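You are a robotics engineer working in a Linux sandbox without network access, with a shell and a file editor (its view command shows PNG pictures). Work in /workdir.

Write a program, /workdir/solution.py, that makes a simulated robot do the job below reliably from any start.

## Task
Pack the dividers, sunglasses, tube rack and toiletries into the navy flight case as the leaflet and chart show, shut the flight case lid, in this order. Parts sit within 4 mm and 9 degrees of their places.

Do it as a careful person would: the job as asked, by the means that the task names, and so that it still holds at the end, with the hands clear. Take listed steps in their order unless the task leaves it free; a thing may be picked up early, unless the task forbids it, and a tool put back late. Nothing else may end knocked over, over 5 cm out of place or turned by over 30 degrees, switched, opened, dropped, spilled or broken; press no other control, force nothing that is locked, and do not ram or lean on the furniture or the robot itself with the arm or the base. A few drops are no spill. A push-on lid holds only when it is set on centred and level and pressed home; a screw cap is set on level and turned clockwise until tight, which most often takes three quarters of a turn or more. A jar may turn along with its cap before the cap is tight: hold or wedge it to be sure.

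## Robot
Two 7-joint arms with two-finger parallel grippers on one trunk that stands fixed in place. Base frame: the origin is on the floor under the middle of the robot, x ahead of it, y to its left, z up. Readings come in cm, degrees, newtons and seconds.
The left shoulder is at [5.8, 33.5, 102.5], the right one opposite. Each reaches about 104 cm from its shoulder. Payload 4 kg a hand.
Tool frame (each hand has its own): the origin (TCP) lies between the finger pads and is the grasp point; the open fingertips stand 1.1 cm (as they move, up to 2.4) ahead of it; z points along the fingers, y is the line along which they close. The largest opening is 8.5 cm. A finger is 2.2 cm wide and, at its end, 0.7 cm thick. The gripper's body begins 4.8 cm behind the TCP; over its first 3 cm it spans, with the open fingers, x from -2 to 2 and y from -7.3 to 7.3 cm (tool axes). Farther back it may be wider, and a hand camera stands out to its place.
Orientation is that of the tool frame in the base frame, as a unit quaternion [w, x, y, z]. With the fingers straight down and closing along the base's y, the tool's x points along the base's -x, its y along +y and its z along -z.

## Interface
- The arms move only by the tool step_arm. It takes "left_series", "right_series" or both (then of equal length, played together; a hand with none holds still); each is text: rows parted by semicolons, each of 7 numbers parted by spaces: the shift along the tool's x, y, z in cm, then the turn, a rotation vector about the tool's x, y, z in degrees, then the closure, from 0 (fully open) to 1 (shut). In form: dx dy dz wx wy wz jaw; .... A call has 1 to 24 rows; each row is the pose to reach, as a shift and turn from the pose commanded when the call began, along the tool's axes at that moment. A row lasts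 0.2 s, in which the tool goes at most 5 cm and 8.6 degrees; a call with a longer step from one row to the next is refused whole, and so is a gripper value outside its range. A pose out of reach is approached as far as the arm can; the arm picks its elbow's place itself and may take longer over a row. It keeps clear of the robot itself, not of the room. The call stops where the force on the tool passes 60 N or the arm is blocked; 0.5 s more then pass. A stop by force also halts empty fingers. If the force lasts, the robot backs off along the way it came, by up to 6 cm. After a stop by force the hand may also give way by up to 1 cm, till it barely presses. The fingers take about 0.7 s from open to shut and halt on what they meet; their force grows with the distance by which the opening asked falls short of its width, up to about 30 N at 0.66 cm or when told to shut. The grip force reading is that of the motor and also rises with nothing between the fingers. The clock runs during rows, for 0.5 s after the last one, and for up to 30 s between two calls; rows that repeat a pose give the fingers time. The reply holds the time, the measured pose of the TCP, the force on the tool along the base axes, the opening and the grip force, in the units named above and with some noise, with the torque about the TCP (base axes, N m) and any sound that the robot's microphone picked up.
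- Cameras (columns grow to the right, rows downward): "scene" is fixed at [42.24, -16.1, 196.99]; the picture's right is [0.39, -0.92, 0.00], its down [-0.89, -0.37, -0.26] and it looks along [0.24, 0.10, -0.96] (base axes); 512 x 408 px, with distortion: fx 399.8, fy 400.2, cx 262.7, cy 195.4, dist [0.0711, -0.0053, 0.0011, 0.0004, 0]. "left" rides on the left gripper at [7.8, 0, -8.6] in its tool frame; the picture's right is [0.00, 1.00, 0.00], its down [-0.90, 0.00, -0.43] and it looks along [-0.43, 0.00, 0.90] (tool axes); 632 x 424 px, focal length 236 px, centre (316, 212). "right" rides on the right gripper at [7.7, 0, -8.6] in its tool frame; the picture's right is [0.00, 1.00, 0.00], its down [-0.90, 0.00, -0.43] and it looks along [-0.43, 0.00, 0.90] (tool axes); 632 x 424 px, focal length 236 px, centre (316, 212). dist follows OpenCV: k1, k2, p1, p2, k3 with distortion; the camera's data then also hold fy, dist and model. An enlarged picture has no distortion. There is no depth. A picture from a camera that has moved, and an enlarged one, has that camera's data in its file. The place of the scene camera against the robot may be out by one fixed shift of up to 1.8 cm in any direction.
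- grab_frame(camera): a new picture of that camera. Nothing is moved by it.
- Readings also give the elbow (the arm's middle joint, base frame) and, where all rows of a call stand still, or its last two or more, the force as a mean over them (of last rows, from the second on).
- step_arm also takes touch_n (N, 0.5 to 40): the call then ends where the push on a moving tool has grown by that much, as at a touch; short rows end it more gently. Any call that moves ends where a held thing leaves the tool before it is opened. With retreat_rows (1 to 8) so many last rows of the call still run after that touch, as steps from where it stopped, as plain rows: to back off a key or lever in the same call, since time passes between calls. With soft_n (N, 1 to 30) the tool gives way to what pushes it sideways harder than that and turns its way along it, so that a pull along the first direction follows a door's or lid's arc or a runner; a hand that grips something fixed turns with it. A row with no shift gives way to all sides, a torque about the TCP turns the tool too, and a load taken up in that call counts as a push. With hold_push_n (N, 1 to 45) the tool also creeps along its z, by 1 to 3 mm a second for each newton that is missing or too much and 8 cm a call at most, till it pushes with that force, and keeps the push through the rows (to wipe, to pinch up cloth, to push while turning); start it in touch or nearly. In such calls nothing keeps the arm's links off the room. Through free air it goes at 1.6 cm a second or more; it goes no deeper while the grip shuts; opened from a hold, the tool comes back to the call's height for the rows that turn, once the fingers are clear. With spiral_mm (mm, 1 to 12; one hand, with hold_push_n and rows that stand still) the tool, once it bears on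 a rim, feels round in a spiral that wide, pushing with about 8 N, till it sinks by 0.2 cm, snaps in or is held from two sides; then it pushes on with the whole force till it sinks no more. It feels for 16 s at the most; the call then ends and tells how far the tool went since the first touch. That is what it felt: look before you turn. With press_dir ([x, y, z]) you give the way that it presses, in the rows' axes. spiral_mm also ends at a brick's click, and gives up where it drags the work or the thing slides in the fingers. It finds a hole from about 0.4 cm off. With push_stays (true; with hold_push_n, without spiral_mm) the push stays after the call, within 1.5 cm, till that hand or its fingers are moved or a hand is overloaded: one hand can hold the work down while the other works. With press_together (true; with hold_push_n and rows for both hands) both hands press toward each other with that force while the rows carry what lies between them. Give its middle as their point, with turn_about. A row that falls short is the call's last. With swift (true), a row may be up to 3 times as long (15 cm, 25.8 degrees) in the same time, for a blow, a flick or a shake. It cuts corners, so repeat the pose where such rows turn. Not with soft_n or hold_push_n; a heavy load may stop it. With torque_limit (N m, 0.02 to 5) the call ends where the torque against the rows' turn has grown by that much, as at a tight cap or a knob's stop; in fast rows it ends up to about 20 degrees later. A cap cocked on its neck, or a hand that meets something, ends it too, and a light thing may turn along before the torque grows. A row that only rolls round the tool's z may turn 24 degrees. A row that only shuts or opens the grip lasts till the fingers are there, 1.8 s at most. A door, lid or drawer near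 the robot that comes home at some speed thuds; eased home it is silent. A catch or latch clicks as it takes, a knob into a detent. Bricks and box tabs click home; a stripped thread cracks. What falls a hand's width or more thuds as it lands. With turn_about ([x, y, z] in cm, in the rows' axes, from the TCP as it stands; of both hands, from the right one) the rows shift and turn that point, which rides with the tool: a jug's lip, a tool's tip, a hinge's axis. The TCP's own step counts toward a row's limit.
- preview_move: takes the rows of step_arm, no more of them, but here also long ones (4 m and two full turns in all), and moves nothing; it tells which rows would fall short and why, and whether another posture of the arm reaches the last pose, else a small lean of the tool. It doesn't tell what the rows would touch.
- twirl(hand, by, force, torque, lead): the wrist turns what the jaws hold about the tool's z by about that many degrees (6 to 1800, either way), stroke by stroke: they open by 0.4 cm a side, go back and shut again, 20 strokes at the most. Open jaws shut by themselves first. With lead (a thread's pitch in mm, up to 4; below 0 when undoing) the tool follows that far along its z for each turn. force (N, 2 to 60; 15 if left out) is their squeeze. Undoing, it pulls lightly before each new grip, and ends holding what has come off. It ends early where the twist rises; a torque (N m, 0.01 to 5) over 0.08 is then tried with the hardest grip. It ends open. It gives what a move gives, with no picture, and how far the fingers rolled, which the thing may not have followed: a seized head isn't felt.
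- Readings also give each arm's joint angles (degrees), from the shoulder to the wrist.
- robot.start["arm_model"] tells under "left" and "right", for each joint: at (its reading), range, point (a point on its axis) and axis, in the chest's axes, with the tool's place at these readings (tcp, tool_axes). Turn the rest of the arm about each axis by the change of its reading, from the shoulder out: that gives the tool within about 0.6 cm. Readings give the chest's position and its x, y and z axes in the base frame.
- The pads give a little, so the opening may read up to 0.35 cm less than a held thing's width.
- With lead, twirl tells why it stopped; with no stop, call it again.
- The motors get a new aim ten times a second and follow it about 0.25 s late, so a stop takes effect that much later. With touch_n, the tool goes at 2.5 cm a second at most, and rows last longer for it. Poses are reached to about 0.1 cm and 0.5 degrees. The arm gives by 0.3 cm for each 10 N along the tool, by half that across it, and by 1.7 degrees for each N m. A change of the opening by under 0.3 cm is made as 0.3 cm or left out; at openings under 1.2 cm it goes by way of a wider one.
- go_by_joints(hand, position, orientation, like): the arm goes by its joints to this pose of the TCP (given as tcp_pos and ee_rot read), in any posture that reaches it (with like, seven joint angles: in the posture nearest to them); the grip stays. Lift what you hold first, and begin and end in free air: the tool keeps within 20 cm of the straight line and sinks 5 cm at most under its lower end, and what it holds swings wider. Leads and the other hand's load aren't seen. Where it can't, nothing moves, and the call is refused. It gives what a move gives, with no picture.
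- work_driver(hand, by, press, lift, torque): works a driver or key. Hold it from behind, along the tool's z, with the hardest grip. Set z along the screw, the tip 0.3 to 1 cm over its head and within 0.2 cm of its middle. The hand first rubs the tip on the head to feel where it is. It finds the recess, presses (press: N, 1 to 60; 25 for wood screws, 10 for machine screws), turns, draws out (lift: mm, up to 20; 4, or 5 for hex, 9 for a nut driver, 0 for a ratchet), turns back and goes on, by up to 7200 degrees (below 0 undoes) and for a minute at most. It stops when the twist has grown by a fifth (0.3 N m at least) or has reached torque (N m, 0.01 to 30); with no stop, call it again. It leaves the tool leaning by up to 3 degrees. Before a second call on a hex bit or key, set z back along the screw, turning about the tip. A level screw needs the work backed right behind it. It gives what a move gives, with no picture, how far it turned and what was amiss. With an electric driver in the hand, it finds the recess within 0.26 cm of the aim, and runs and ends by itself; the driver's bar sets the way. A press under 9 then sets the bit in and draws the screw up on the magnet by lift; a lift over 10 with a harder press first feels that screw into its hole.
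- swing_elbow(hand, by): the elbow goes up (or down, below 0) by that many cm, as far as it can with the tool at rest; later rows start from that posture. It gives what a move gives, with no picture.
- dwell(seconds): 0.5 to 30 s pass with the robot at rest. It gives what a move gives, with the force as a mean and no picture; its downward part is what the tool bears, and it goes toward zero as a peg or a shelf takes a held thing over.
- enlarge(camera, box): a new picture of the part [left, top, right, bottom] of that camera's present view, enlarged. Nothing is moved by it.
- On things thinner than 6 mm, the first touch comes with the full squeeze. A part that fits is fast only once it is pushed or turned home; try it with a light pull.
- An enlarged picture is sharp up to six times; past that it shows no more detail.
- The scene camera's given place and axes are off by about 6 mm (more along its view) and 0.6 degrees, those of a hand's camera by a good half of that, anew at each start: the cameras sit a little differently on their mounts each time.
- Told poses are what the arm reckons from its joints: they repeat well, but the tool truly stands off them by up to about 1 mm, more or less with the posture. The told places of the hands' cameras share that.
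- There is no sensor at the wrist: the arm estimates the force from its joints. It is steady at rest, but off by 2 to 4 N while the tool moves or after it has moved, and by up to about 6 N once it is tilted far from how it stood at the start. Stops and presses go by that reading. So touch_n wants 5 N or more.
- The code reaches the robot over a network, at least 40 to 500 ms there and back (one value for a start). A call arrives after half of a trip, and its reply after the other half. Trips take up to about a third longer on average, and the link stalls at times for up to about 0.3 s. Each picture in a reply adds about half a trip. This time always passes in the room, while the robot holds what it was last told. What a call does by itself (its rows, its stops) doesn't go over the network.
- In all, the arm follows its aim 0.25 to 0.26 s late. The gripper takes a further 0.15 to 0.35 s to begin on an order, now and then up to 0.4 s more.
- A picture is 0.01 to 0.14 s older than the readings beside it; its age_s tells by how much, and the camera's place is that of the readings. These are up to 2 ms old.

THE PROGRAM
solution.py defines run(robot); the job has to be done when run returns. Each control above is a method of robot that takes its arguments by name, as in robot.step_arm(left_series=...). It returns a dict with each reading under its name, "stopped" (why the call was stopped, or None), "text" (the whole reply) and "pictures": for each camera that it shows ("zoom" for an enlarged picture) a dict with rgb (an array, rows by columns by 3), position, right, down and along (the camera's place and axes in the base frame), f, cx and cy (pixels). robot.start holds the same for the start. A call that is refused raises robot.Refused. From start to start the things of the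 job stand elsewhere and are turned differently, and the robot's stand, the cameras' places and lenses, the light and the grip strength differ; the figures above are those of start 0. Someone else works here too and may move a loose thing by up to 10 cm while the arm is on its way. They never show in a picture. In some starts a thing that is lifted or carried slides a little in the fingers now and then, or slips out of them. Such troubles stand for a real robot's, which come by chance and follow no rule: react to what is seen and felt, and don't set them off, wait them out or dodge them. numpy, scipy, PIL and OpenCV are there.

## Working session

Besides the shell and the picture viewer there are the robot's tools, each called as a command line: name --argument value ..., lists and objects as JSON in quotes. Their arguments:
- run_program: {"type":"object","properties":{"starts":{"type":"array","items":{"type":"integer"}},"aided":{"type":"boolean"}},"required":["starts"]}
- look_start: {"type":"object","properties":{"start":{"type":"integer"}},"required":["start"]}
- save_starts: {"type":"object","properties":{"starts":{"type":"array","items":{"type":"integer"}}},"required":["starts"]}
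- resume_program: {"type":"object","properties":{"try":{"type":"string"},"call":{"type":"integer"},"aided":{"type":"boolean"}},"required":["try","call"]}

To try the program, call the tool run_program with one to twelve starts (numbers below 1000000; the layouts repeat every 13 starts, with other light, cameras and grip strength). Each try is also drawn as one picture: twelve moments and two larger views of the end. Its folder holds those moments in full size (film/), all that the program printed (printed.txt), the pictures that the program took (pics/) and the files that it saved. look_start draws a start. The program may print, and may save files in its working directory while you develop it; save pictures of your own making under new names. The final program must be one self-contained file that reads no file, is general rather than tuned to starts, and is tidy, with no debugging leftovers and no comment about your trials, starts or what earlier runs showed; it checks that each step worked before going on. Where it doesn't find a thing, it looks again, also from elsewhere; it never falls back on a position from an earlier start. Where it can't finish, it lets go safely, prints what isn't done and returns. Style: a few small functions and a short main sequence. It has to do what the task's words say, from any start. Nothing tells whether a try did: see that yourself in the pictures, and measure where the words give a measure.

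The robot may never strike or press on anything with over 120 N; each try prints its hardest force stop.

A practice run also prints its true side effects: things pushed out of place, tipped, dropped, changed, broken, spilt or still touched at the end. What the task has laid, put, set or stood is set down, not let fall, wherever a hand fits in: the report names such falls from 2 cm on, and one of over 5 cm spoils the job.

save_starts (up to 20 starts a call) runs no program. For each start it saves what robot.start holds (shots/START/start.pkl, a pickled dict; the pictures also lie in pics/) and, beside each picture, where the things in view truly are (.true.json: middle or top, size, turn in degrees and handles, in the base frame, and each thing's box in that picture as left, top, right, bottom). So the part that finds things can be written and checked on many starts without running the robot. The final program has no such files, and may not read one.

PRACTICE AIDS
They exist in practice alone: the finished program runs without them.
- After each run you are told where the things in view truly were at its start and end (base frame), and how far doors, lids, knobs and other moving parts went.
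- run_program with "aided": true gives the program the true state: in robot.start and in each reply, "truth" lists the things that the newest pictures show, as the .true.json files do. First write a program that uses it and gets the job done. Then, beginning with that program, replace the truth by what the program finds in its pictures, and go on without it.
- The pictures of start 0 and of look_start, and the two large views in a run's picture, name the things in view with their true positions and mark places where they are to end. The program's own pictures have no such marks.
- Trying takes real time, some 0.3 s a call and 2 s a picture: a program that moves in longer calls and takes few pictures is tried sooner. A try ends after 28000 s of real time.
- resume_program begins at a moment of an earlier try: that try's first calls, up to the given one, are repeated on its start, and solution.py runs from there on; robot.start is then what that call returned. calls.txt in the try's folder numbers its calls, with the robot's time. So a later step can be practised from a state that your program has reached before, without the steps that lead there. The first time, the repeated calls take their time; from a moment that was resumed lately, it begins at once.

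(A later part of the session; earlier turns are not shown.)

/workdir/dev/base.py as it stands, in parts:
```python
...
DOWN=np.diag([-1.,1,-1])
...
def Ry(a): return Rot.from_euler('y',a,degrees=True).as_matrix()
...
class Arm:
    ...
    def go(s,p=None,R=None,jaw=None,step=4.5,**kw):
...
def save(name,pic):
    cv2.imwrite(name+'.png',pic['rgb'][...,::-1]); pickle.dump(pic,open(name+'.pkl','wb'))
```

run_program --starts '[10]' --aided true

```text
start 10: the program ran to its end; ended at 8 s after 10 calls; force stops 0; side effects: none; picture: runs/003_start10/film.png
truly, at the start (base frame, cm): tan divider middle [52.1, 30.5, 76.1], turned 61.0 degrees; tan divider middle [60.2, 27.0, 76.1], turned -90.0 degrees; tan divider middle [54.8, 8.9, 75.5], turned 90.0 degrees; folded white sunglasses middle [71.8, 41.4, 76.5], turned -12.0 degrees; folded green sunglasses middle [70.3, 24.4, 77.1], turned 95.0 degrees; folded yellow sunglasses middle [89.9, 22.1, 76.5], turned 55.0 degrees; cream tube rack middle [73.7, -24.6, 76.0], turned -90.0 degrees; sun cream tube middle [68.5, -42.3, 78.4], turned 26.0 degrees; night cream tube middle [55.9, -32.2, 78.1], turned 52.0 degrees; foot cream tube middle [66.4, -48.8, 78.4], turned -140.0 degrees; face wash tube middle [84.7, -40.0, 78.1], turned -136.0 degrees; hand gel bottle middle [85.5, -47.2, 77.7], turned -166.0 degrees; perfume roller middle [72.3, -50.3, 77.6], turned 46.0 degrees; eye drop bottle middle [58.9, -27.0, 77.0], turned -164.0 degrees; mint tin middle [75.4, -36.7, 75.3], turned -5.0 degrees; earplug pot middle [57.3, -39.0, 75.5], turned 125.0 degrees
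truly, at the end (base frame, cm): tan divider middle [52.1, 30.5, 76.1], turned 61.0 degrees; tan divider middle [60.2, 27.0, 76.1], turned -90.0 degrees; tan divider middle [54.8, 8.9, 75.5], turned 90.0 degrees; folded white sunglasses middle [71.8, 41.4, 76.5], turned -12.0 degrees; folded green sunglasses middle [70.3, 24.4, 77.1], turned 95.0 degrees; folded yellow sunglasses middle [89.9, 22.1, 76.5], turned 55.0 degrees; cream tube rack middle [73.7, -24.6, 76.0], turned -90.0 degrees; sun cream tube middle [68.5, -42.3, 78.4], turned 26.0 degrees; night cream tube middle [55.9, -32.2, 78.1], turned 52.0 degrees; foot cream tube middle [66.4, -48.8, 78.4], turned -140.0 degrees; face wash tube middle [84.7, -40.0, 78.1], turned -136.0 degrees; hand gel bottle middle [85.5, -47.2, 77.7], turned -166.0 degrees; perfume roller middle [72.3, -50.3, 77.6], turned 46.0 degrees; eye drop bottle middle [58.9, -27.0, 77.0], turned -164.0 degrees; mint tin middle [75.4, -36.7, 75.3], turned -5.0 degrees; earplug pot middle [57.3, -39.0, 75.5], turned 125.0 degrees
 approached as far as the arm can: row 10 (row 10: joint 4, 6 at its end (1 is at the shoulder); short by 1.1 cm and 0.0 degrees)
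right joints allow a turn about the tool's z of: [330.0, -10.0]
chest position: [0.01, 0.01, 102.48]
chest axes: [[1.0, 0.0, 0.0], [0.0, 1.0, 0.0], [0.0, 0.0, 1.0]]
[{'name': 'tan divider', 'centre': [52.1, 30.5, 76.1], 'size': [15.6, 1.1, 3.0], 'yaw': 61.0, 'tilt': 8, 'foot_top_z': [74.0, 78.2]}, {'name': 'tan divider', 'centre': [60.2, 27.0, 76.1], 'size': [15.6, 1.1, 3.0], 'yaw': -90.0, 'tilt': 0, 'foot_top_z': [74.6, 77.6]}, {'name': 'tan divider', 'centre': [54.8, 8.9, 75.5], 'size': [15.6, 1.1, 3.0], 'yaw': 90.0, 'tilt': 0, 'foot_top_z': [74.0, 77.0]}, {'name': 'folded white sunglasses', 'centre': [71.8, 41.4, 76.5], 'size': [13.8, 2.1, 5.0], 'yaw': -12.0, 'tilt': 1, 'foot_top_z': [74.0, 79.0]}, {'name': 'folded green sunglasses', 'centre': [70.3, 24.4, 77.1], 'size': [13.8, 2.1, 5.0], 'yaw': 95.0, 'tilt': 1, 'foot_top_z': [74.6, 79.6]}, {'name': 'folded yellow sunglasses', 'centre': [89.9, 22.1, 76.5], 'size': [13.8, 2.1, 5.0], 'yaw': 55.0, 'tilt': 1, 'foot_top_z': [74.0, 79.0]}, {'name': 'cream tube rack', 'centre': [73.7, -24.6, 76.0], 'size': [9.8, 18.2, 4.0], 'yaw': -90.0, 'tilt': 0, 'foot_top_z': [74.0, 78.0]}, {'name': 'sun cream tube', 'centre': [68.5, -42.3, 78.4], 'size': [3.3, 2.4, 8.7], 'yaw': 26.0, 'tilt': 0, 'foot_top_z': [74.0, 82.7]}, {'name': 'night cream tube', 'centre': [55.9, -32.2, 78.1], 'size': [3.3, 2.4, 8.1], 'yaw': 52.0, 'tilt': 0, 'foot_top_z': [74.0, 82.1]}, {'name': 'foot cream tube', 'centre': [66.4, -48.8, 78.4], 'size': [3.3, 2.4, 8.7], 'yaw': -140.0, 'tilt': 0, 'foot_top_z': [74.0, 82.7]}, {'name': 'face wash tube', 'centre': [84.7, -40.0, 78.1], 'size': [3.3, 2.4, 8.1], 'yaw': -136.0, 'tilt': 0, 'foot_top_z': [74.0, 82.1]}, {'name': 'hand gel bottle', 'centre': [85.5, -47.2, 77.7], 'size': [2.4, 2.4, 7.4], 'yaw': -166.0, 'tilt': 0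, 'foot_top_z': [74.0, 81.4]}, {'name': 'perfume roller', 'centre': [72.3, -50.3, 77.6], 'size': [2.4, 2.4, 7.2], 'yaw': 46.0, 'tilt': 0, 'foot_top_z': [74.0, 81.2]}, {'name': 'eye drop bottle', 'centre': [58.9, -27.0, 77.0], 'size': [2.4, 2.4, 6.0], 'yaw': -164.0, 'tilt': 0, 'foot_top_z': [74.0, 80.0]}, {'name': 'mint tin', 'centre': [75.4, -36.7, 75.3], 'size': [4.0, 4.0, 2.6], 'yaw': -5.0, 'tilt': 0, 'foot_top_z': [74.0, 76.6]}, {'name': 'earplug pot', 'centre': [57.3, -39.0, 75.5], 'size': [3.2, 3.2, 3.0], 'yaw': 125.0, 'tilt': 0, 'foot_top_z': [74.0, 77.0]}]
```

```bash
cd /workdir; ls -R runs/003_start10; cut -c1-400 runs/003_start10/printed.txt | head -90; cat runs/003_start10/calls.txt | cut -c1-200
```

```text
runs/003_start10:
calls.txt
case.pkl
case.png
casez.pkl
casez.png
film
film.png
leaf.pkl
leaf.png
leafz.pkl
leafz.png
pics
printed.txt
solution.py
sz0.pkl
sz0.png
sz1.pkl
sz1.png
sz2.pkl
sz2.png
sz3.pkl
sz3.png

runs/003_start10/film:
00_0s.png
01_0s.png
02_0s.png
03_8s.png
04_8s.png
05_8s.png
06_8s.png
07_8s.png
08_8s.png
09_8s.png
10_8s.png
11_8s.png

runs/003_start10/pics:
000_left.json
000_left.png
000_right.json
000_right.png
000_scene.json
000_scene.png
002_left.json
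002_left.png
003_zoom.json
003_zoom.png
004_zoom.json
004_zoom.png
005_zoom.json
005_zoom.png
006_zoom.json
006_zoom.png
007_zoom.json
007_zoom.png
010_right.json
010_right.png
011_zoom.json
011_zoom.png
/workdir/runs/003_start10 ['.link', 'solution.py', 'printed.txt', 'pics'] True 3.13.15 (main, Aug  5 2026, 12:25:43) [GCC 15.3.0]
['Refused', '_answer', '_n', 'start']
time: 2.6
left_tcp_pos: [72.04, 30.08, 108.05]
left_ee_rot: [0.256, 0.001, 0.967, 0.001]
left_wrist_force: [0.0, 0.9, 1.1]
left_moment: [-0.18, 0.26, -0.16]
left_width: 8.53
left_gripper_force: 0.0
left_joint angles: [-0.8, 28.2, -6.8, 70.6, 6.9, 51.8, 172.9]
left_elbow: [25.79, 33.8, 139.59]
right_tcp_pos: [30.83, -21.55, 121.67]
right_ee_rot: [0.0, 0.0, 1.0, 0.0]
right_wrist_force: [-0.4, -0.3, 0.1]
right_moment: [0.06, -0.04, -0.05]
right_width: 8.53
right_gripper_force: 0.0
right_joint angles: [63.0, -6.1, 33.0, 79.9, 3.4, 105.1, 150.8]
right_elbow: [4.7, -36.99, 144.39]
left joints allow a turn about the tool's z of: [30.0, -360.0]
chest position: [0.01, 0.01, 102.48]
chest axes: [[1.0, 0.0, 0.0], [0.0, 1.0, 0.0], [0.0, 0.0, 1.0]] dict_keys(['stopped', 'text', 'time', 'left_tcp_pos', 'left_ee_rot', 'left_wrist_force', 'left_moment', 'left_width', 'left_gripper_force', 'left_joint angles', 'left_elbow', 'right_tcp_pos', 'right_ee_rot', 'right_wrist_force', 'right_moment', 'right_width', 'right_gripper_force', 'right_joint angles', 'right_elbow', "left joints all
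taken dict_keys(['stopped', 'text', 'taken', 'truth', 'pictures']) 0.49150824546813965
2.00 times; it has an f, cx and cy of its own {'position': array([ 61.  ,  29.96, 111.57]), 'right': array([-0.0015,  1.    ,  0.0019]), 'down': array([ 5.684e-01, -6.000e-04,  8.228e-01]), 'along': array([ 0.8228,  0.0022, -0.5684]), 'f': 472.1, 'cx': 316.0, 'cy': 212.0, 'age_s': 0.035, 'rgb': (424, 632, 3)} 0.3980989456176758
5.85 times; it has an f, cx and cy of its own (410, 512, 3)
5.75 times; it has an f, cx and cy of its own (410, 512, 3)
5.84 times; it has an f, cx and cy of its own (410, 512, 3)
5.44 times; it has an f, cx and cy of its own (410, 512, 3)
time: 7.5
left_tcp_pos: [71.99, 30.04, 108.03]
left_ee_rot: [0.258, 0.0, 0.966, 0.001]
left_wrist_force: [-0.7, -2.8, 2.1]
left_moment: [0.41, 0.16, 0.15]
left_width: 8.53
left_gripper_force: 0.1
left_joint angles: [-0.7, 28.0, -6.8, 71.0, 7.0, 51.4, 172.6]
left_elbow: [25.71, 33.81, 139.61]
right_tcp_pos: [65.09, -5.43, 105.36]
right_ee_rot: [0.0, 0.0, 1.0, 0.0]
right_wrist_force: [-0.9, 0.9, -0.8]
right_moment: [-0.09, -0.05, -0.01]
right_width: 8.53
right_gripper_force: 0.0
right_joint angles: [26.4, 60.1, 31.7, 5.4, -30.3, 115.3, 156.7]
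right_elbow: [39.08, -17.31, 123.21]
right hand out of reach, approached as far as the arm can: row 10 (row 10: joint 4, 6 at its end (1 is at the shoulder); short by 1.1 cm and 0.0 degrees)
right joints allow a turn about the tool's z of: [330.0, -10.0]
chest position: [0.01, 0.01, 102.48]
chest axes: [[1.0, 0.0, 0.0], [0.0, 1.0, 0.0], [0.0, 0.0, 1.0]]
[{'name': 'tan divider', 'centre': [52.1, 30.5, 76.1], 'size': [15.6, 1.1, 3.0], 'yaw': 61.0, 'tilt': 8, 'foot_top_z': [74.0, 78.2]}, {'name': 'tan divider', 'centre': [60.2, 27.0, 76.1], 'size': [15.6, 1.1, 3.0], 'yaw': -90.0, 'tilt': 0, 'foot_top_z': [74.6, 77.6]}, {'name': 'tan divider', 'centre': [54.8, 8.9, 75.5], 'size': [15.6, 1.1, 3.0], 'yaw': 90.0, 'tilt': 0, 'foot_top_z': [74.0, 77.0]}, 
1 2.6 s step_arm
2 2.8 s grab_frame
3 3.0 s enlarge
4 3.3 s enlarge
5 3.6 s enlarge
6 3.9 s enlarge
7 4.1 s enlarge
8 7.5 s step_arm
9 7.7 s grab_frame
10 8.0 s enlarge
```

```bash
cd /workdir; python3 -c "
import cv2,numpy as np
d='runs/003_start10/'
a=[cv2.imread(d+n+'.png') for n in ['leaf','leafz','case','casez']]
a[0]=a[0][::-1,::-1];a[1]=a[1][::-1,::-1]
cv2.imwrite('v/a.png',np.vstack([np.hstack(a[:2]),np.hstack(a[2:])]))
a=[cv2.resize(cv2.imread(d+'sz%d.png'%n),None,fx=1.5,fy=1.5,interpolation=cv2.INTER_CUBIC) for n in range(4)]
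cv2.imwrite('v/b.png',np.vstack([np.hstack(a[:2]),np.hstack(a[2:])]))
"
```

```text
(no output)
```

View /workdir/v/a.png

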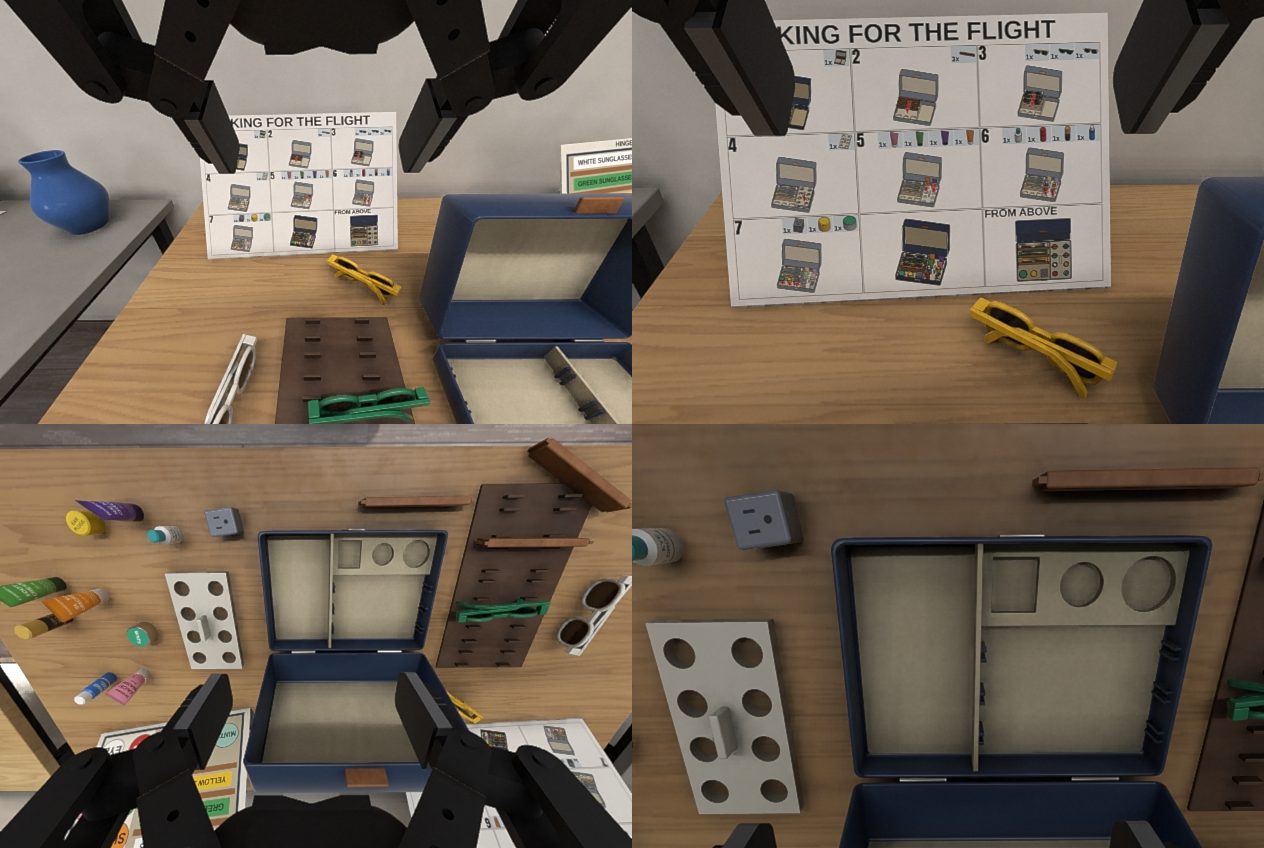

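View /workdir/v/b.png

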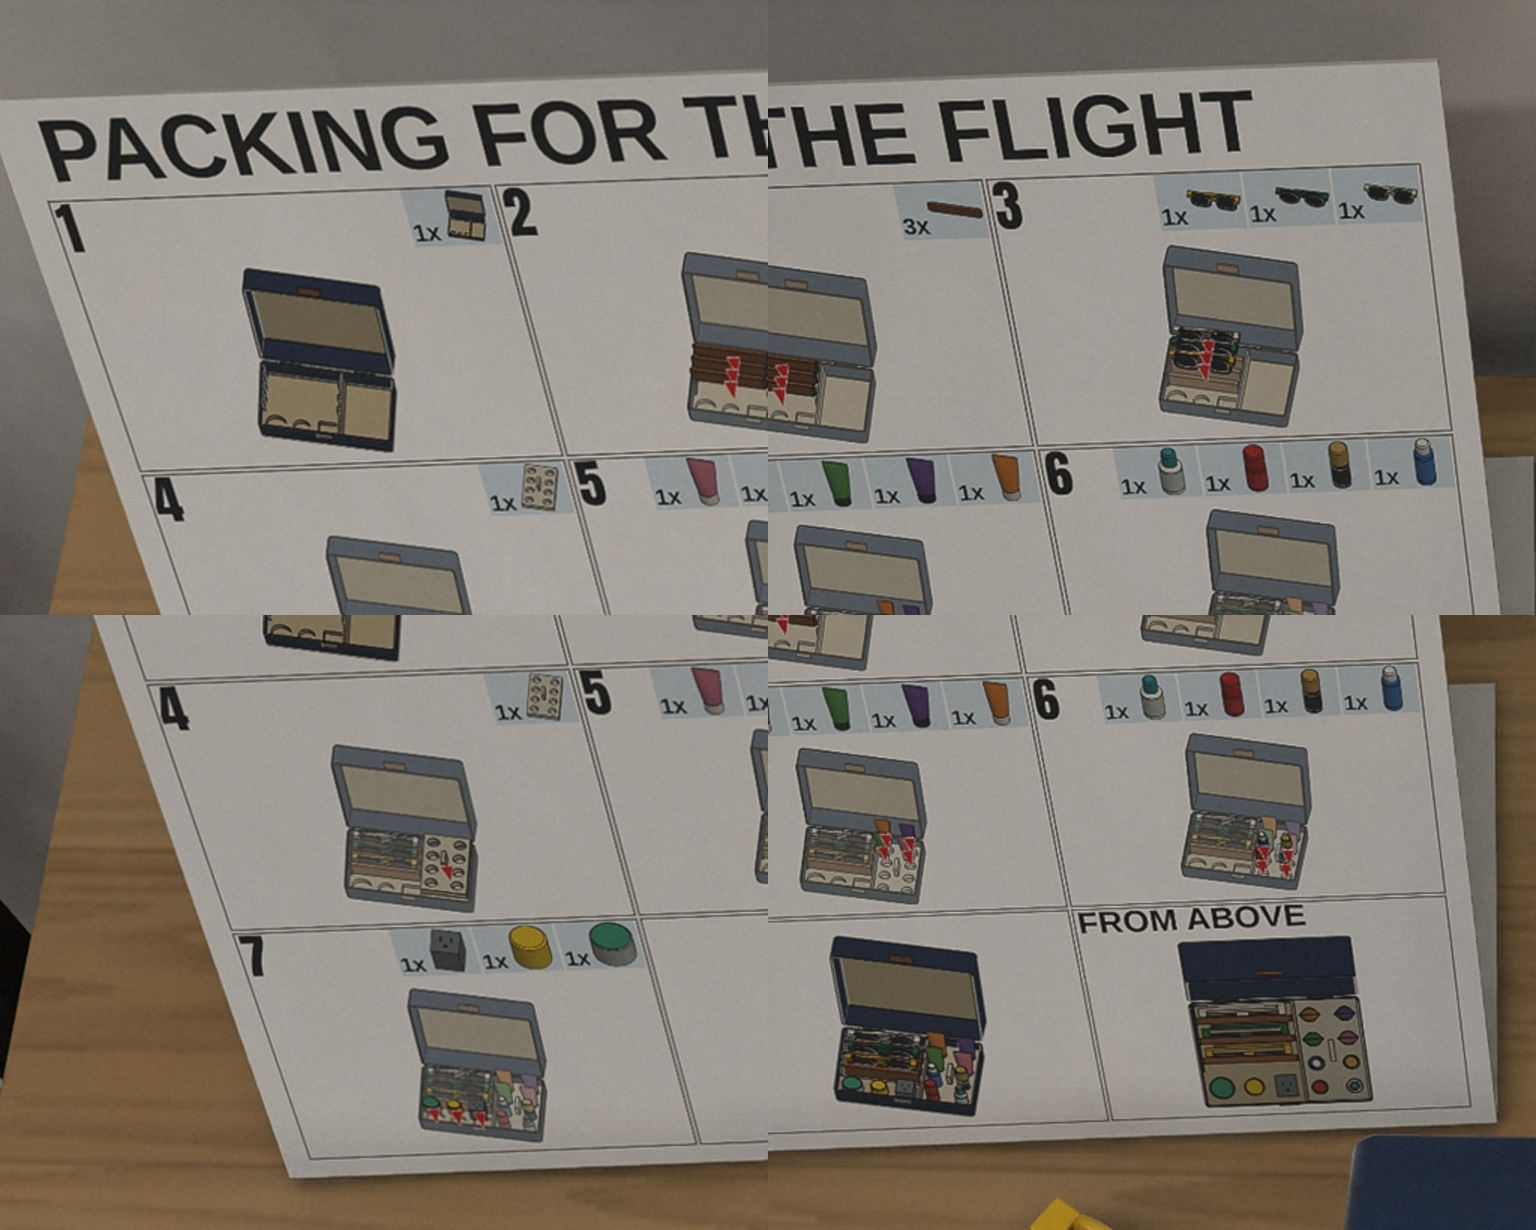

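View /workdir/runs/003_start10/film.png

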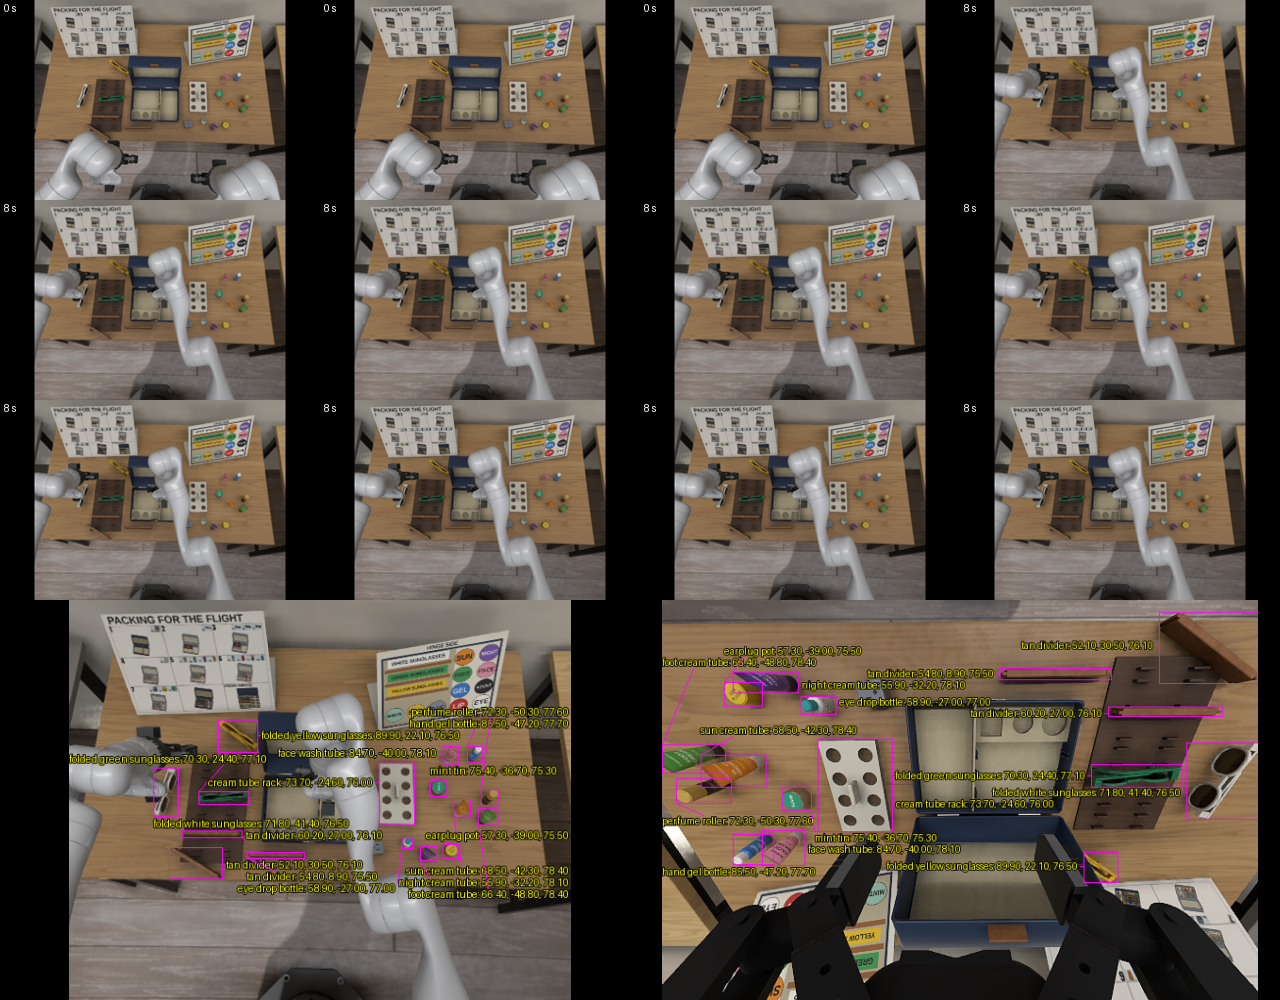

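```bash
cd /workdir; cat dev/base.py > solution.py; cat >> solution.py <<'EOF'
def zoom(robot,cam,name,c,k):
    w,h=632/k/2,424/k/2
    r=robot.enlarge(camera=cam,box=[c[0]-w,c[1]-h,c[0]+w,c[1]+h]); save(name,r['pictures']['zoom']); 
    print(name,r['text'],[t for t in r.get('truth',[]) if any(s in t['name'] for s in ('case','plug','lid','leaf','chart','mat','tray','adap','stand'))],[t['name'] for t in r.get('truth',[])])
def run(robot):
    L=Arm(robot,'left'); R=Arm(robot,'right')
    r=L.go([72,30,108],Ry(-30)@DOWN)
    for i,c in enumerate([(268,192),(328,192),(392,186),(268,236),(328,232),(392,228),(268,275),(328,272)]):
        zoom(robot,'left','l%d'%i,c,6)
    r=L.go([86,30,102],Ry(-40)@DOWN)
    r=robot.grab_frame(camera='left'); save('leaf',r['pictures']['left'])
    r=L.go([60,30,108],Ry(-10)@DOWN)
    r=R.go([64,-5,104],DOWN)
    r=robot.grab_frame(camera='right'); save('case',r['pictures']['right'])
    for i,c in enumerate([(350,140),(410,140),(350,190),(410,190),(230,100),(410,80),(200,200),(366,350)]):
        zoom(robot,'right','c%d'%i,c,6)
EOF
```

```text
(no output)
```

run_program --starts '[10]' --aided true

```text
start 10: the program ran to its end; ended at 14 s after 22 calls; force stops 0; side effects: none; picture: runs/004_start10/film.png
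truly, at the start (base frame, cm): tan divider middle [52.1, 30.5, 76.1], turned 61.0 degrees; tan divider middle [60.2, 27.0, 76.1], turned -90.0 degrees; tan divider middle [54.8, 8.9, 75.5], turned 90.0 degrees; folded white sunglasses middle [71.8, 41.4, 76.5], turned -12.0 degrees; folded green sunglasses middle [70.3, 24.4, 77.1], turned 95.0 degrees; folded yellow sunglasses middle [89.9, 22.1, 76.5], turned 55.0 degrees; cream tube rack middle [73.7, -24.6, 76.0], turned -90.0 degrees; sun cream tube middle [68.5, -42.3, 78.4], turned 26.0 degrees; night cream tube middle [55.9, -32.2, 78.1], turned 52.0 degrees; foot cream tube middle [66.4, -48.8, 78.4], turned -140.0 degrees; face wash tube middle [84.7, -40.0, 78.1], turned -136.0 degrees; hand gel bottle middle [85.5, -47.2, 77.7], turned -166.0 degrees; perfume roller middle [72.3, -50.3, 77.6], turned 46.0 degrees; eye drop bottle middle [58.9, -27.0, 77.0], turned -164.0 degrees; mint tin middle [75.4, -36.7, 75.3], turned -5.0 degrees; earplug pot middle [57.3, -39.0, 75.5], turned 125.0 degrees
truly, at the end (base frame, cm): tan divider middle [52.1, 30.5, 76.1], turned 61.0 degrees; tan divider middle [60.2, 27.0, 76.1], turned -90.0 degrees; tan divider middle [54.8, 8.9, 75.5], turned 90.0 degrees; folded white sunglasses middle [71.8, 41.4, 76.5], turned -12.0 degrees; folded green sunglasses middle [70.3, 24.4, 77.1], turned 95.0 degrees; folded yellow sunglasses middle [89.9, 22.1, 76.5], turned 55.0 degrees; cream tube rack middle [73.7, -24.6, 76.0], turned -90.0 degrees; sun cream tube middle [68.5, -42.3, 78.4], turned 26.0 degrees; night cream tube middle [55.9, -32.2, 78.1], turned 52.0 degrees; foot cream tube middle [66.4, -48.8, 78.4], turned -140.0 degrees; face wash tube middle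 [84.7, -40.0, 78.1], turned -136.0 degrees; hand gel bottle middle [85.5, -47.2, 77.7], turned -166.0 degrees; perfume roller middle [72.3, -50.3, 77.6], turned 46.0 degrees; eye drop bottle middle [58.9, -27.0, 77.0], turned -164.0 degrees; mint tin middle [75.4, -36.7, 75.3], turned -5.0 degrees; earplug pot middle [57.3, -39.0, 75.5], turned 125.0 degrees
roller', 'eye drop bottle', 'mint tin', 'earplug pot']
c3 6.00 times; it has an f, cx and cy of its own [{'name': 'earplug pot', 'centre': [57.3, -39.0, 75.5], 'size': [3.2, 3.2, 3.0], 'yaw': 125.0, 'tilt': 0, 'foot_top_z': [74.0, 77.0]}] ['tan divider', 'tan divider', 'tan divider', 'folded white sunglasses', 'folded green sunglasses', 'folded yellow sunglasses', 'cream tube rack', 'sun cream tube', 'night cream tube', 'foot cream tube', 'face wash tube', 'hand gel bottle', 'perfume roller', 'eye drop bottle', 'mint tin', 'earplug pot']
c4 6.00 times; it has an f, cx and cy of its own [{'name': 'earplug pot', 'centre': [57.3, -39.0, 75.5], 'size': [3.2, 3.2, 3.0], 'yaw': 125.0, 'tilt': 0, 'foot_top_z': [74.0, 77.0]}] ['tan divider', 'tan divider', 'tan divider', 'folded white sunglasses', 'folded green sunglasses', 'folded yellow sunglasses', 'cream tube rack', 'sun cream tube', 'night cream tube', 'foot cream tube', 'face wash tube', 'hand gel bottle', 'perfume roller', 'eye drop bottle', 'mint tin', 'earplug pot']
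c5 6.00 times; it has an f, cx and cy of its own [{'name': 'earplug pot', 'centre': [57.3, -39.0, 75.5], 'size': [3.2, 3.2, 3.0], 'yaw': 125.0, 'tilt': 0, 'foot_top_z': [74.0, 77.0]}] ['tan divider', 'tan divider', 'tan divider', 'folded white sunglasses', 'folded green sunglasses', 'folded yellow sunglasses', 'cream tube rack', 'sun cream tube', 'night cream tube', 'foot cream tube', 'face wash tube', 'hand gel bottle', 'perfume roller', 'eye drop bottle', 'mint tin', 'earplug pot']
c6 6.00 times; it has an f, cx and cy of its own [{'name': 'earplug pot', 'centre': [57.3, -39.0, 75.5], 'size': [3.2, 3.2, 3.0], 'yaw': 125.0, 'tilt': 0, 'foot_top_z': [74.0, 77.0]}] ['tan divider', 'tan divider', 'tan divider', 'folded white sunglasses', 'folded green sunglasses', 'folded yellow sunglasses', 'cream tube rack', 'sun cream tube', 'night cream tube', 'foot cream tube', 'face wash tube', 'hand gel bottle', 'perfume roller', 'eye drop bottle', 'mint tin', 'earplug pot']
c7 6.00 times; it has an f, cx and cy of its own [{'name': 'earplug pot', 'centre': [57.3, -39.0, 75.5], 'size': [3.2, 3.2, 3.0], 'yaw': 125.0, 'tilt': 0, 'foot_top_z': [74.0, 77.0]}] ['tan divider', 'tan divider', 'tan divider', 'folded white sunglasses', 'folded green sunglasses', 'folded yellow sunglasses', 'cream tube rack', 'sun cream tube', 'night cream tube', 'foot cream tube', 'face wash tube', 'hand gel bottle', 'perfume roller', 'eye drop bottle', 'mint tin', 'earplug pot']
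```

```bash
cd /workdir; cat > dev/tile.py <<'EOF'
import cv2,numpy as np,sys
def tile(ims,cols=2,out='v/a.png',scale=1,flip=False):
    ims=[cv2.imread(i) if isinstance(i,str) else i for i in ims]
    if flip: ims=[i[::-1,::-1] for i in ims]
    if scale!=1: ims=[cv2.resize(np.ascontiguousarray(i),None,fx=scale,fy=scale,interpolation=cv2.INTER_AREA if scale<1 else cv2.INTER_CUBIC) for i in ims]
    h=max(i.shape[0] for i in ims);w=max(i.shape[1] for i in ims)
    rows=-(-len(ims)//cols); o=np.zeros((rows*h,cols*w,3),np.uint8)
    for k,i in enumerate(ims): o[k//cols*h:k//cols*h+i.shape[0],k%cols*w:k%cols*w+i.shape[1]]=i
    cv2.imwrite(out,o)
if __name__=='__main__':
    a=sys.argv[1:]; tile(a[4:],int(a[1]),a[0],float(a[2]),a[3]=='1')
EOF
d=runs/004_start10; python3 dev/tile.py v/a.png 2 1 1 $d/l{0,1,2,3,4,5}.png;  python3 dev/tile.py v/b.png 2 1 1 $d/c{0,1,2,3,4,5,6,7}.png; grep -A1 '^l0' $d/printed.txt | cut -c1-900
```

```text
l0 6.00 times; it has an f, cx and cy of its own [{'name': 'earplug pot', 'centre': [57.3, -39.0, 75.5], 'size': [3.2, 3.2, 3.0], 'yaw': 125.0, 'tilt': 0, 'foot_top_z': [74.0, 77.0]}] ['tan divider', 'tan divider', 'tan divider', 'folded white sunglasses', 'folded green sunglasses', 'folded yellow sunglasses', 'cream tube rack', 'sun cream tube', 'night cream tube', 'foot cream tube', 'face wash tube', 'hand gel bottle', 'perfume roller', 'eye drop bottle', 'mint tin', 'earplug pot']
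l1 6.00 times; it has an f, cx and cy of its own [{'name': 'earplug pot', 'centre': [57.3, -39.0, 75.5], 'size': [3.2, 3.2, 3.0], 'yaw': 125.0, 'tilt': 0, 'foot_top_z': [74.0, 77.0]}] ['tan divider', 'tan divider', 'tan divider', 'folded white sunglasses', 'folded green sunglasses', 'folded yellow sunglasses', 'cream tube rack', 'sun cream tube', 'night cream tube', 'foot cream tube', 'face wash tube', 'hand gel bottle', 'perfume roller', 'eye drop bottle', 'mint tin', 'earplug pot']
```

View /workdir/v/a.png

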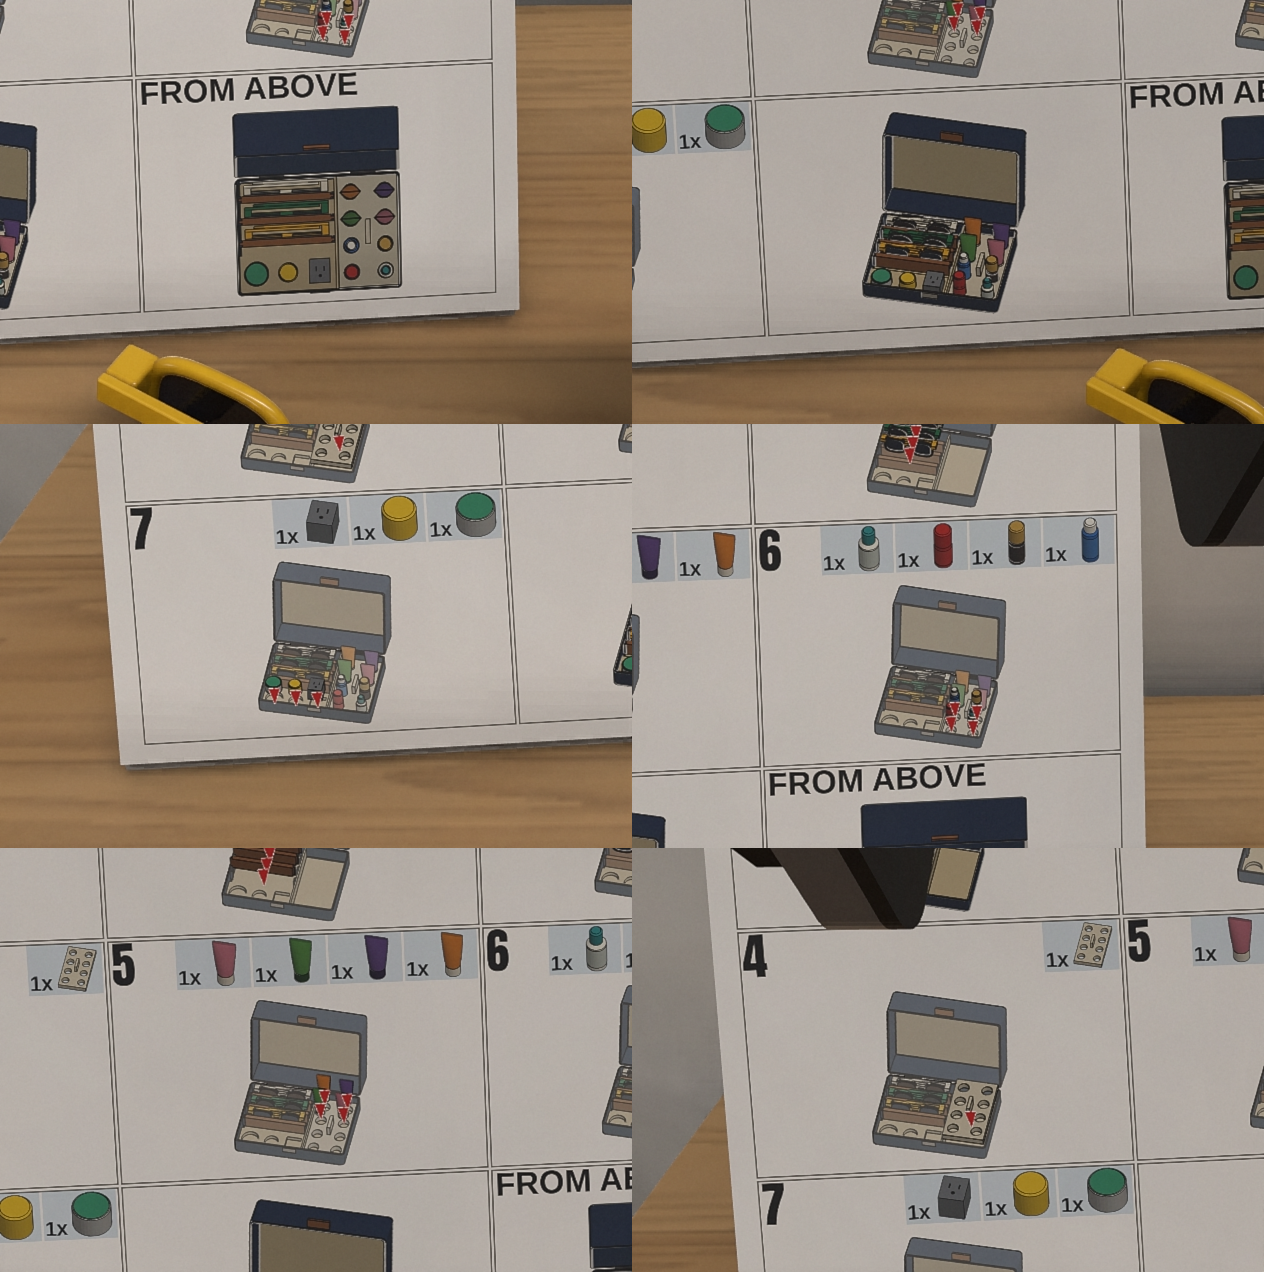

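View /workdir/v/b.png

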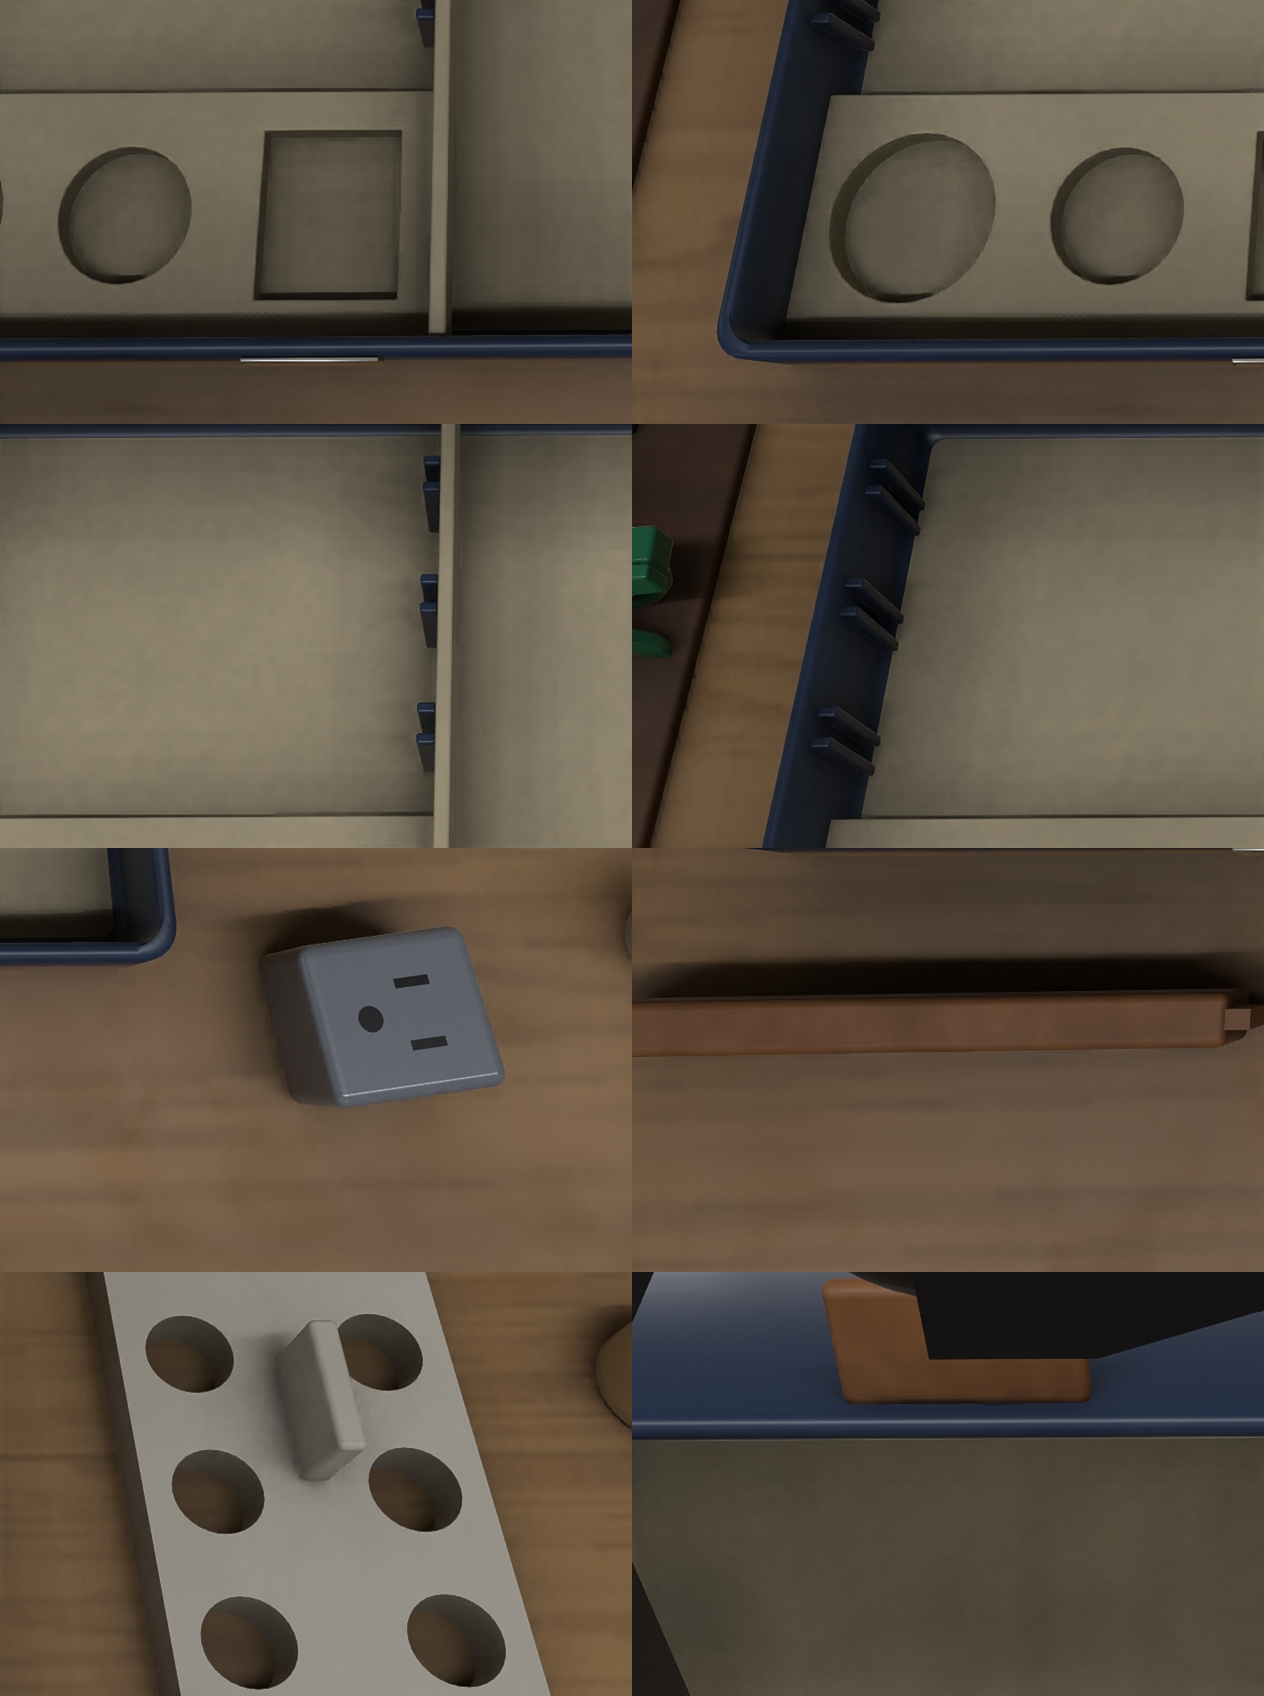

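```bash
cd /workdir; python3 -c "
import cv2,numpy as np
d='runs/004_start10/'
a=cv2.imread(d+'l0.png')[::-1,::-1][150:310,220:420]; b=cv2.imread(d+'l1.png')[::-1,::-1][170:330,215:415]
cv2.imwrite('v/a.png',np.hstack([cv2.resize(np.clip(x*1.5,0,255).astype(np.uint8),None,fx=4,fy=4,interpolation=cv2.INTER_CUBIC) for x in (a,b)]))
"; python3 dev/tile.py v/b.png 1 1.5 1 runs/004_start10/leaf.png
```

```text
(no output)
```

View /workdir/v/a.png

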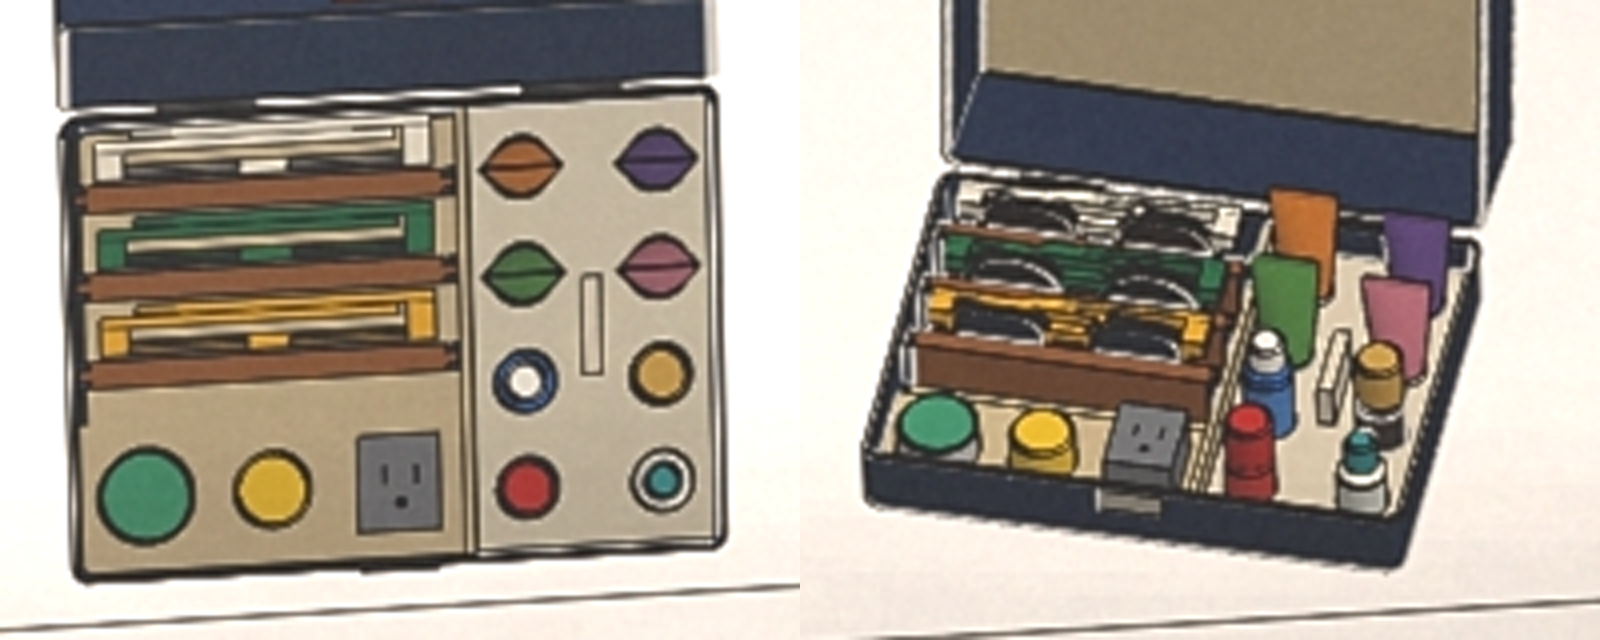

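```bash
cd /workdir; df -h . | tail -1; which gcc g++ cc; pip list 2>/dev/null | head -40; cat > dev/kin.py <<'EOF'
import numpy as np, pickle
from scipy.spatial.transform import Rotation as Rot
def fk(model,q):
    R=np.eye(3); t=np.zeros(3); pts=[];axs=[]
    for a0,qq,p,ax in zip(model['at'],q,model['point'],model['axis']):
        p=np.array(p);ax=np.array(ax)
        pts.append(R@p+t);axs.append(R@ax)
        r=Rot.from_rotvec(ax*np.radians(qq-a0)).as_matrix()
        t=R@(p-r@p)+t; R=R@r
    return R@np.array(model['tcp'])+t, R@np.array(model['tool_axes']).T, np.array(pts),np.array(axs)
if __name__=='__main__':
    np.set_printoptions(precision=2,suppress=True)
    for s in (0,7):
      d=pickle.load(open(f'shots/{s}/start.pkl','rb'))
      for side in ('left','right'):
        p,R,pts,axs=fk(d['arm_model'][side],[0]*7)
        print(side,p);print(R);print(np.hstack([pts,axs]))
EOF
python3 dev/kin.py
```

```text
/dev/vda        252G  1.5G   80G   2% /
left [  6.    32.86 104.46]
[[-1.  0.  0.]
 [-0. -1. -0.]
 [ 0. -0.  1.]]
[[  6.    33.   -12.84   0.     0.    -1.  ]
 [  6.    33.54  -0.    -0.     1.     0.  ]
 [  6.01  34.18  21.04   0.    -0.     1.  ]
 [  6.    33.54  42.08  -0.     1.     0.  ]
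 [  6.    32.9   62.93   0.     0.     1.  ]
 [  6.01  32.88  73.51  -0.     1.     0.  ]
 [  6.    32.86  90.25   0.    -0.     1.  ]]
right [  5.99 -32.86 104.45]
[[-1. -0. -0.]
 [ 0. -1. -0.]
 [-0. -0.  1.]]
[[  6.   -33.   -12.84   0.     0.     1.  ]
 [  6.   -33.54  -0.     0.     1.     0.  ]
 [  6.   -34.17  21.03   0.     0.    -1.  ]
 [  6.   -33.53  42.08   0.     1.     0.  ]
 [  6.   -32.89  62.92   0.    -0.    -1.  ]
 [  6.   -32.88  73.5   -0.     1.     0.  ]
 [  5.99 -32.86  90.24   0.     0.    -1.  ]]
left [  6.01  32.87 104.47]
[[-1. -0.  0.]
 [ 0. -1. -0.]
 [ 0. -0.  1.]]
[[  6.    33.   -12.84   0.     0.    -1.  ]
 [  6.    33.54   0.     0.     1.     0.  ]
 [  6.    34.17  21.04   0.    -0.     1.  ]
 [  6.    33.54  42.08  -0.     1.     0.  ]
 [  6.01  32.9   62.93   0.    -0.     1.  ]
 [  6.    32.88  73.52  -0.     1.     0.  ]
 [  6.01  32.87  90.27   0.    -0.     1.  ]]
right [  6.   -32.87 104.46]
[[-1.  0.  0.]
 [-0. -1.  0.]
 [ 0.  0.  1.]]
[[  6.   -33.   -12.84   0.     0.     1.  ]
 [  6.   -33.54   0.     0.     1.     0.  ]
 [  6.01 -34.17  21.04   0.     0.    -1.  ]
 [  6.   -33.54  42.08   0.     1.     0.  ]
 [  6.   -32.9   62.93  -0.     0.    -1.  ]
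 [  6.   -32.88  73.51   0.     1.    -0.  ]
 [  6.   -32.87  90.25  -0.    -0.    -1.  ]]which: no gcc in (/usr/local/sbin:/usr/local/bin:/usr/sbin:/usr/bin:/sbin:/bin)
which: no g++ in (/usr/local/sbin:/usr/local/bin:/usr/sbin:/usr/bin:/sbin:/bin)
which: no cc in (/usr/local/sbin:/usr/local/bin:/usr/sbin:/usr/bin:/sbin:/bin)
```

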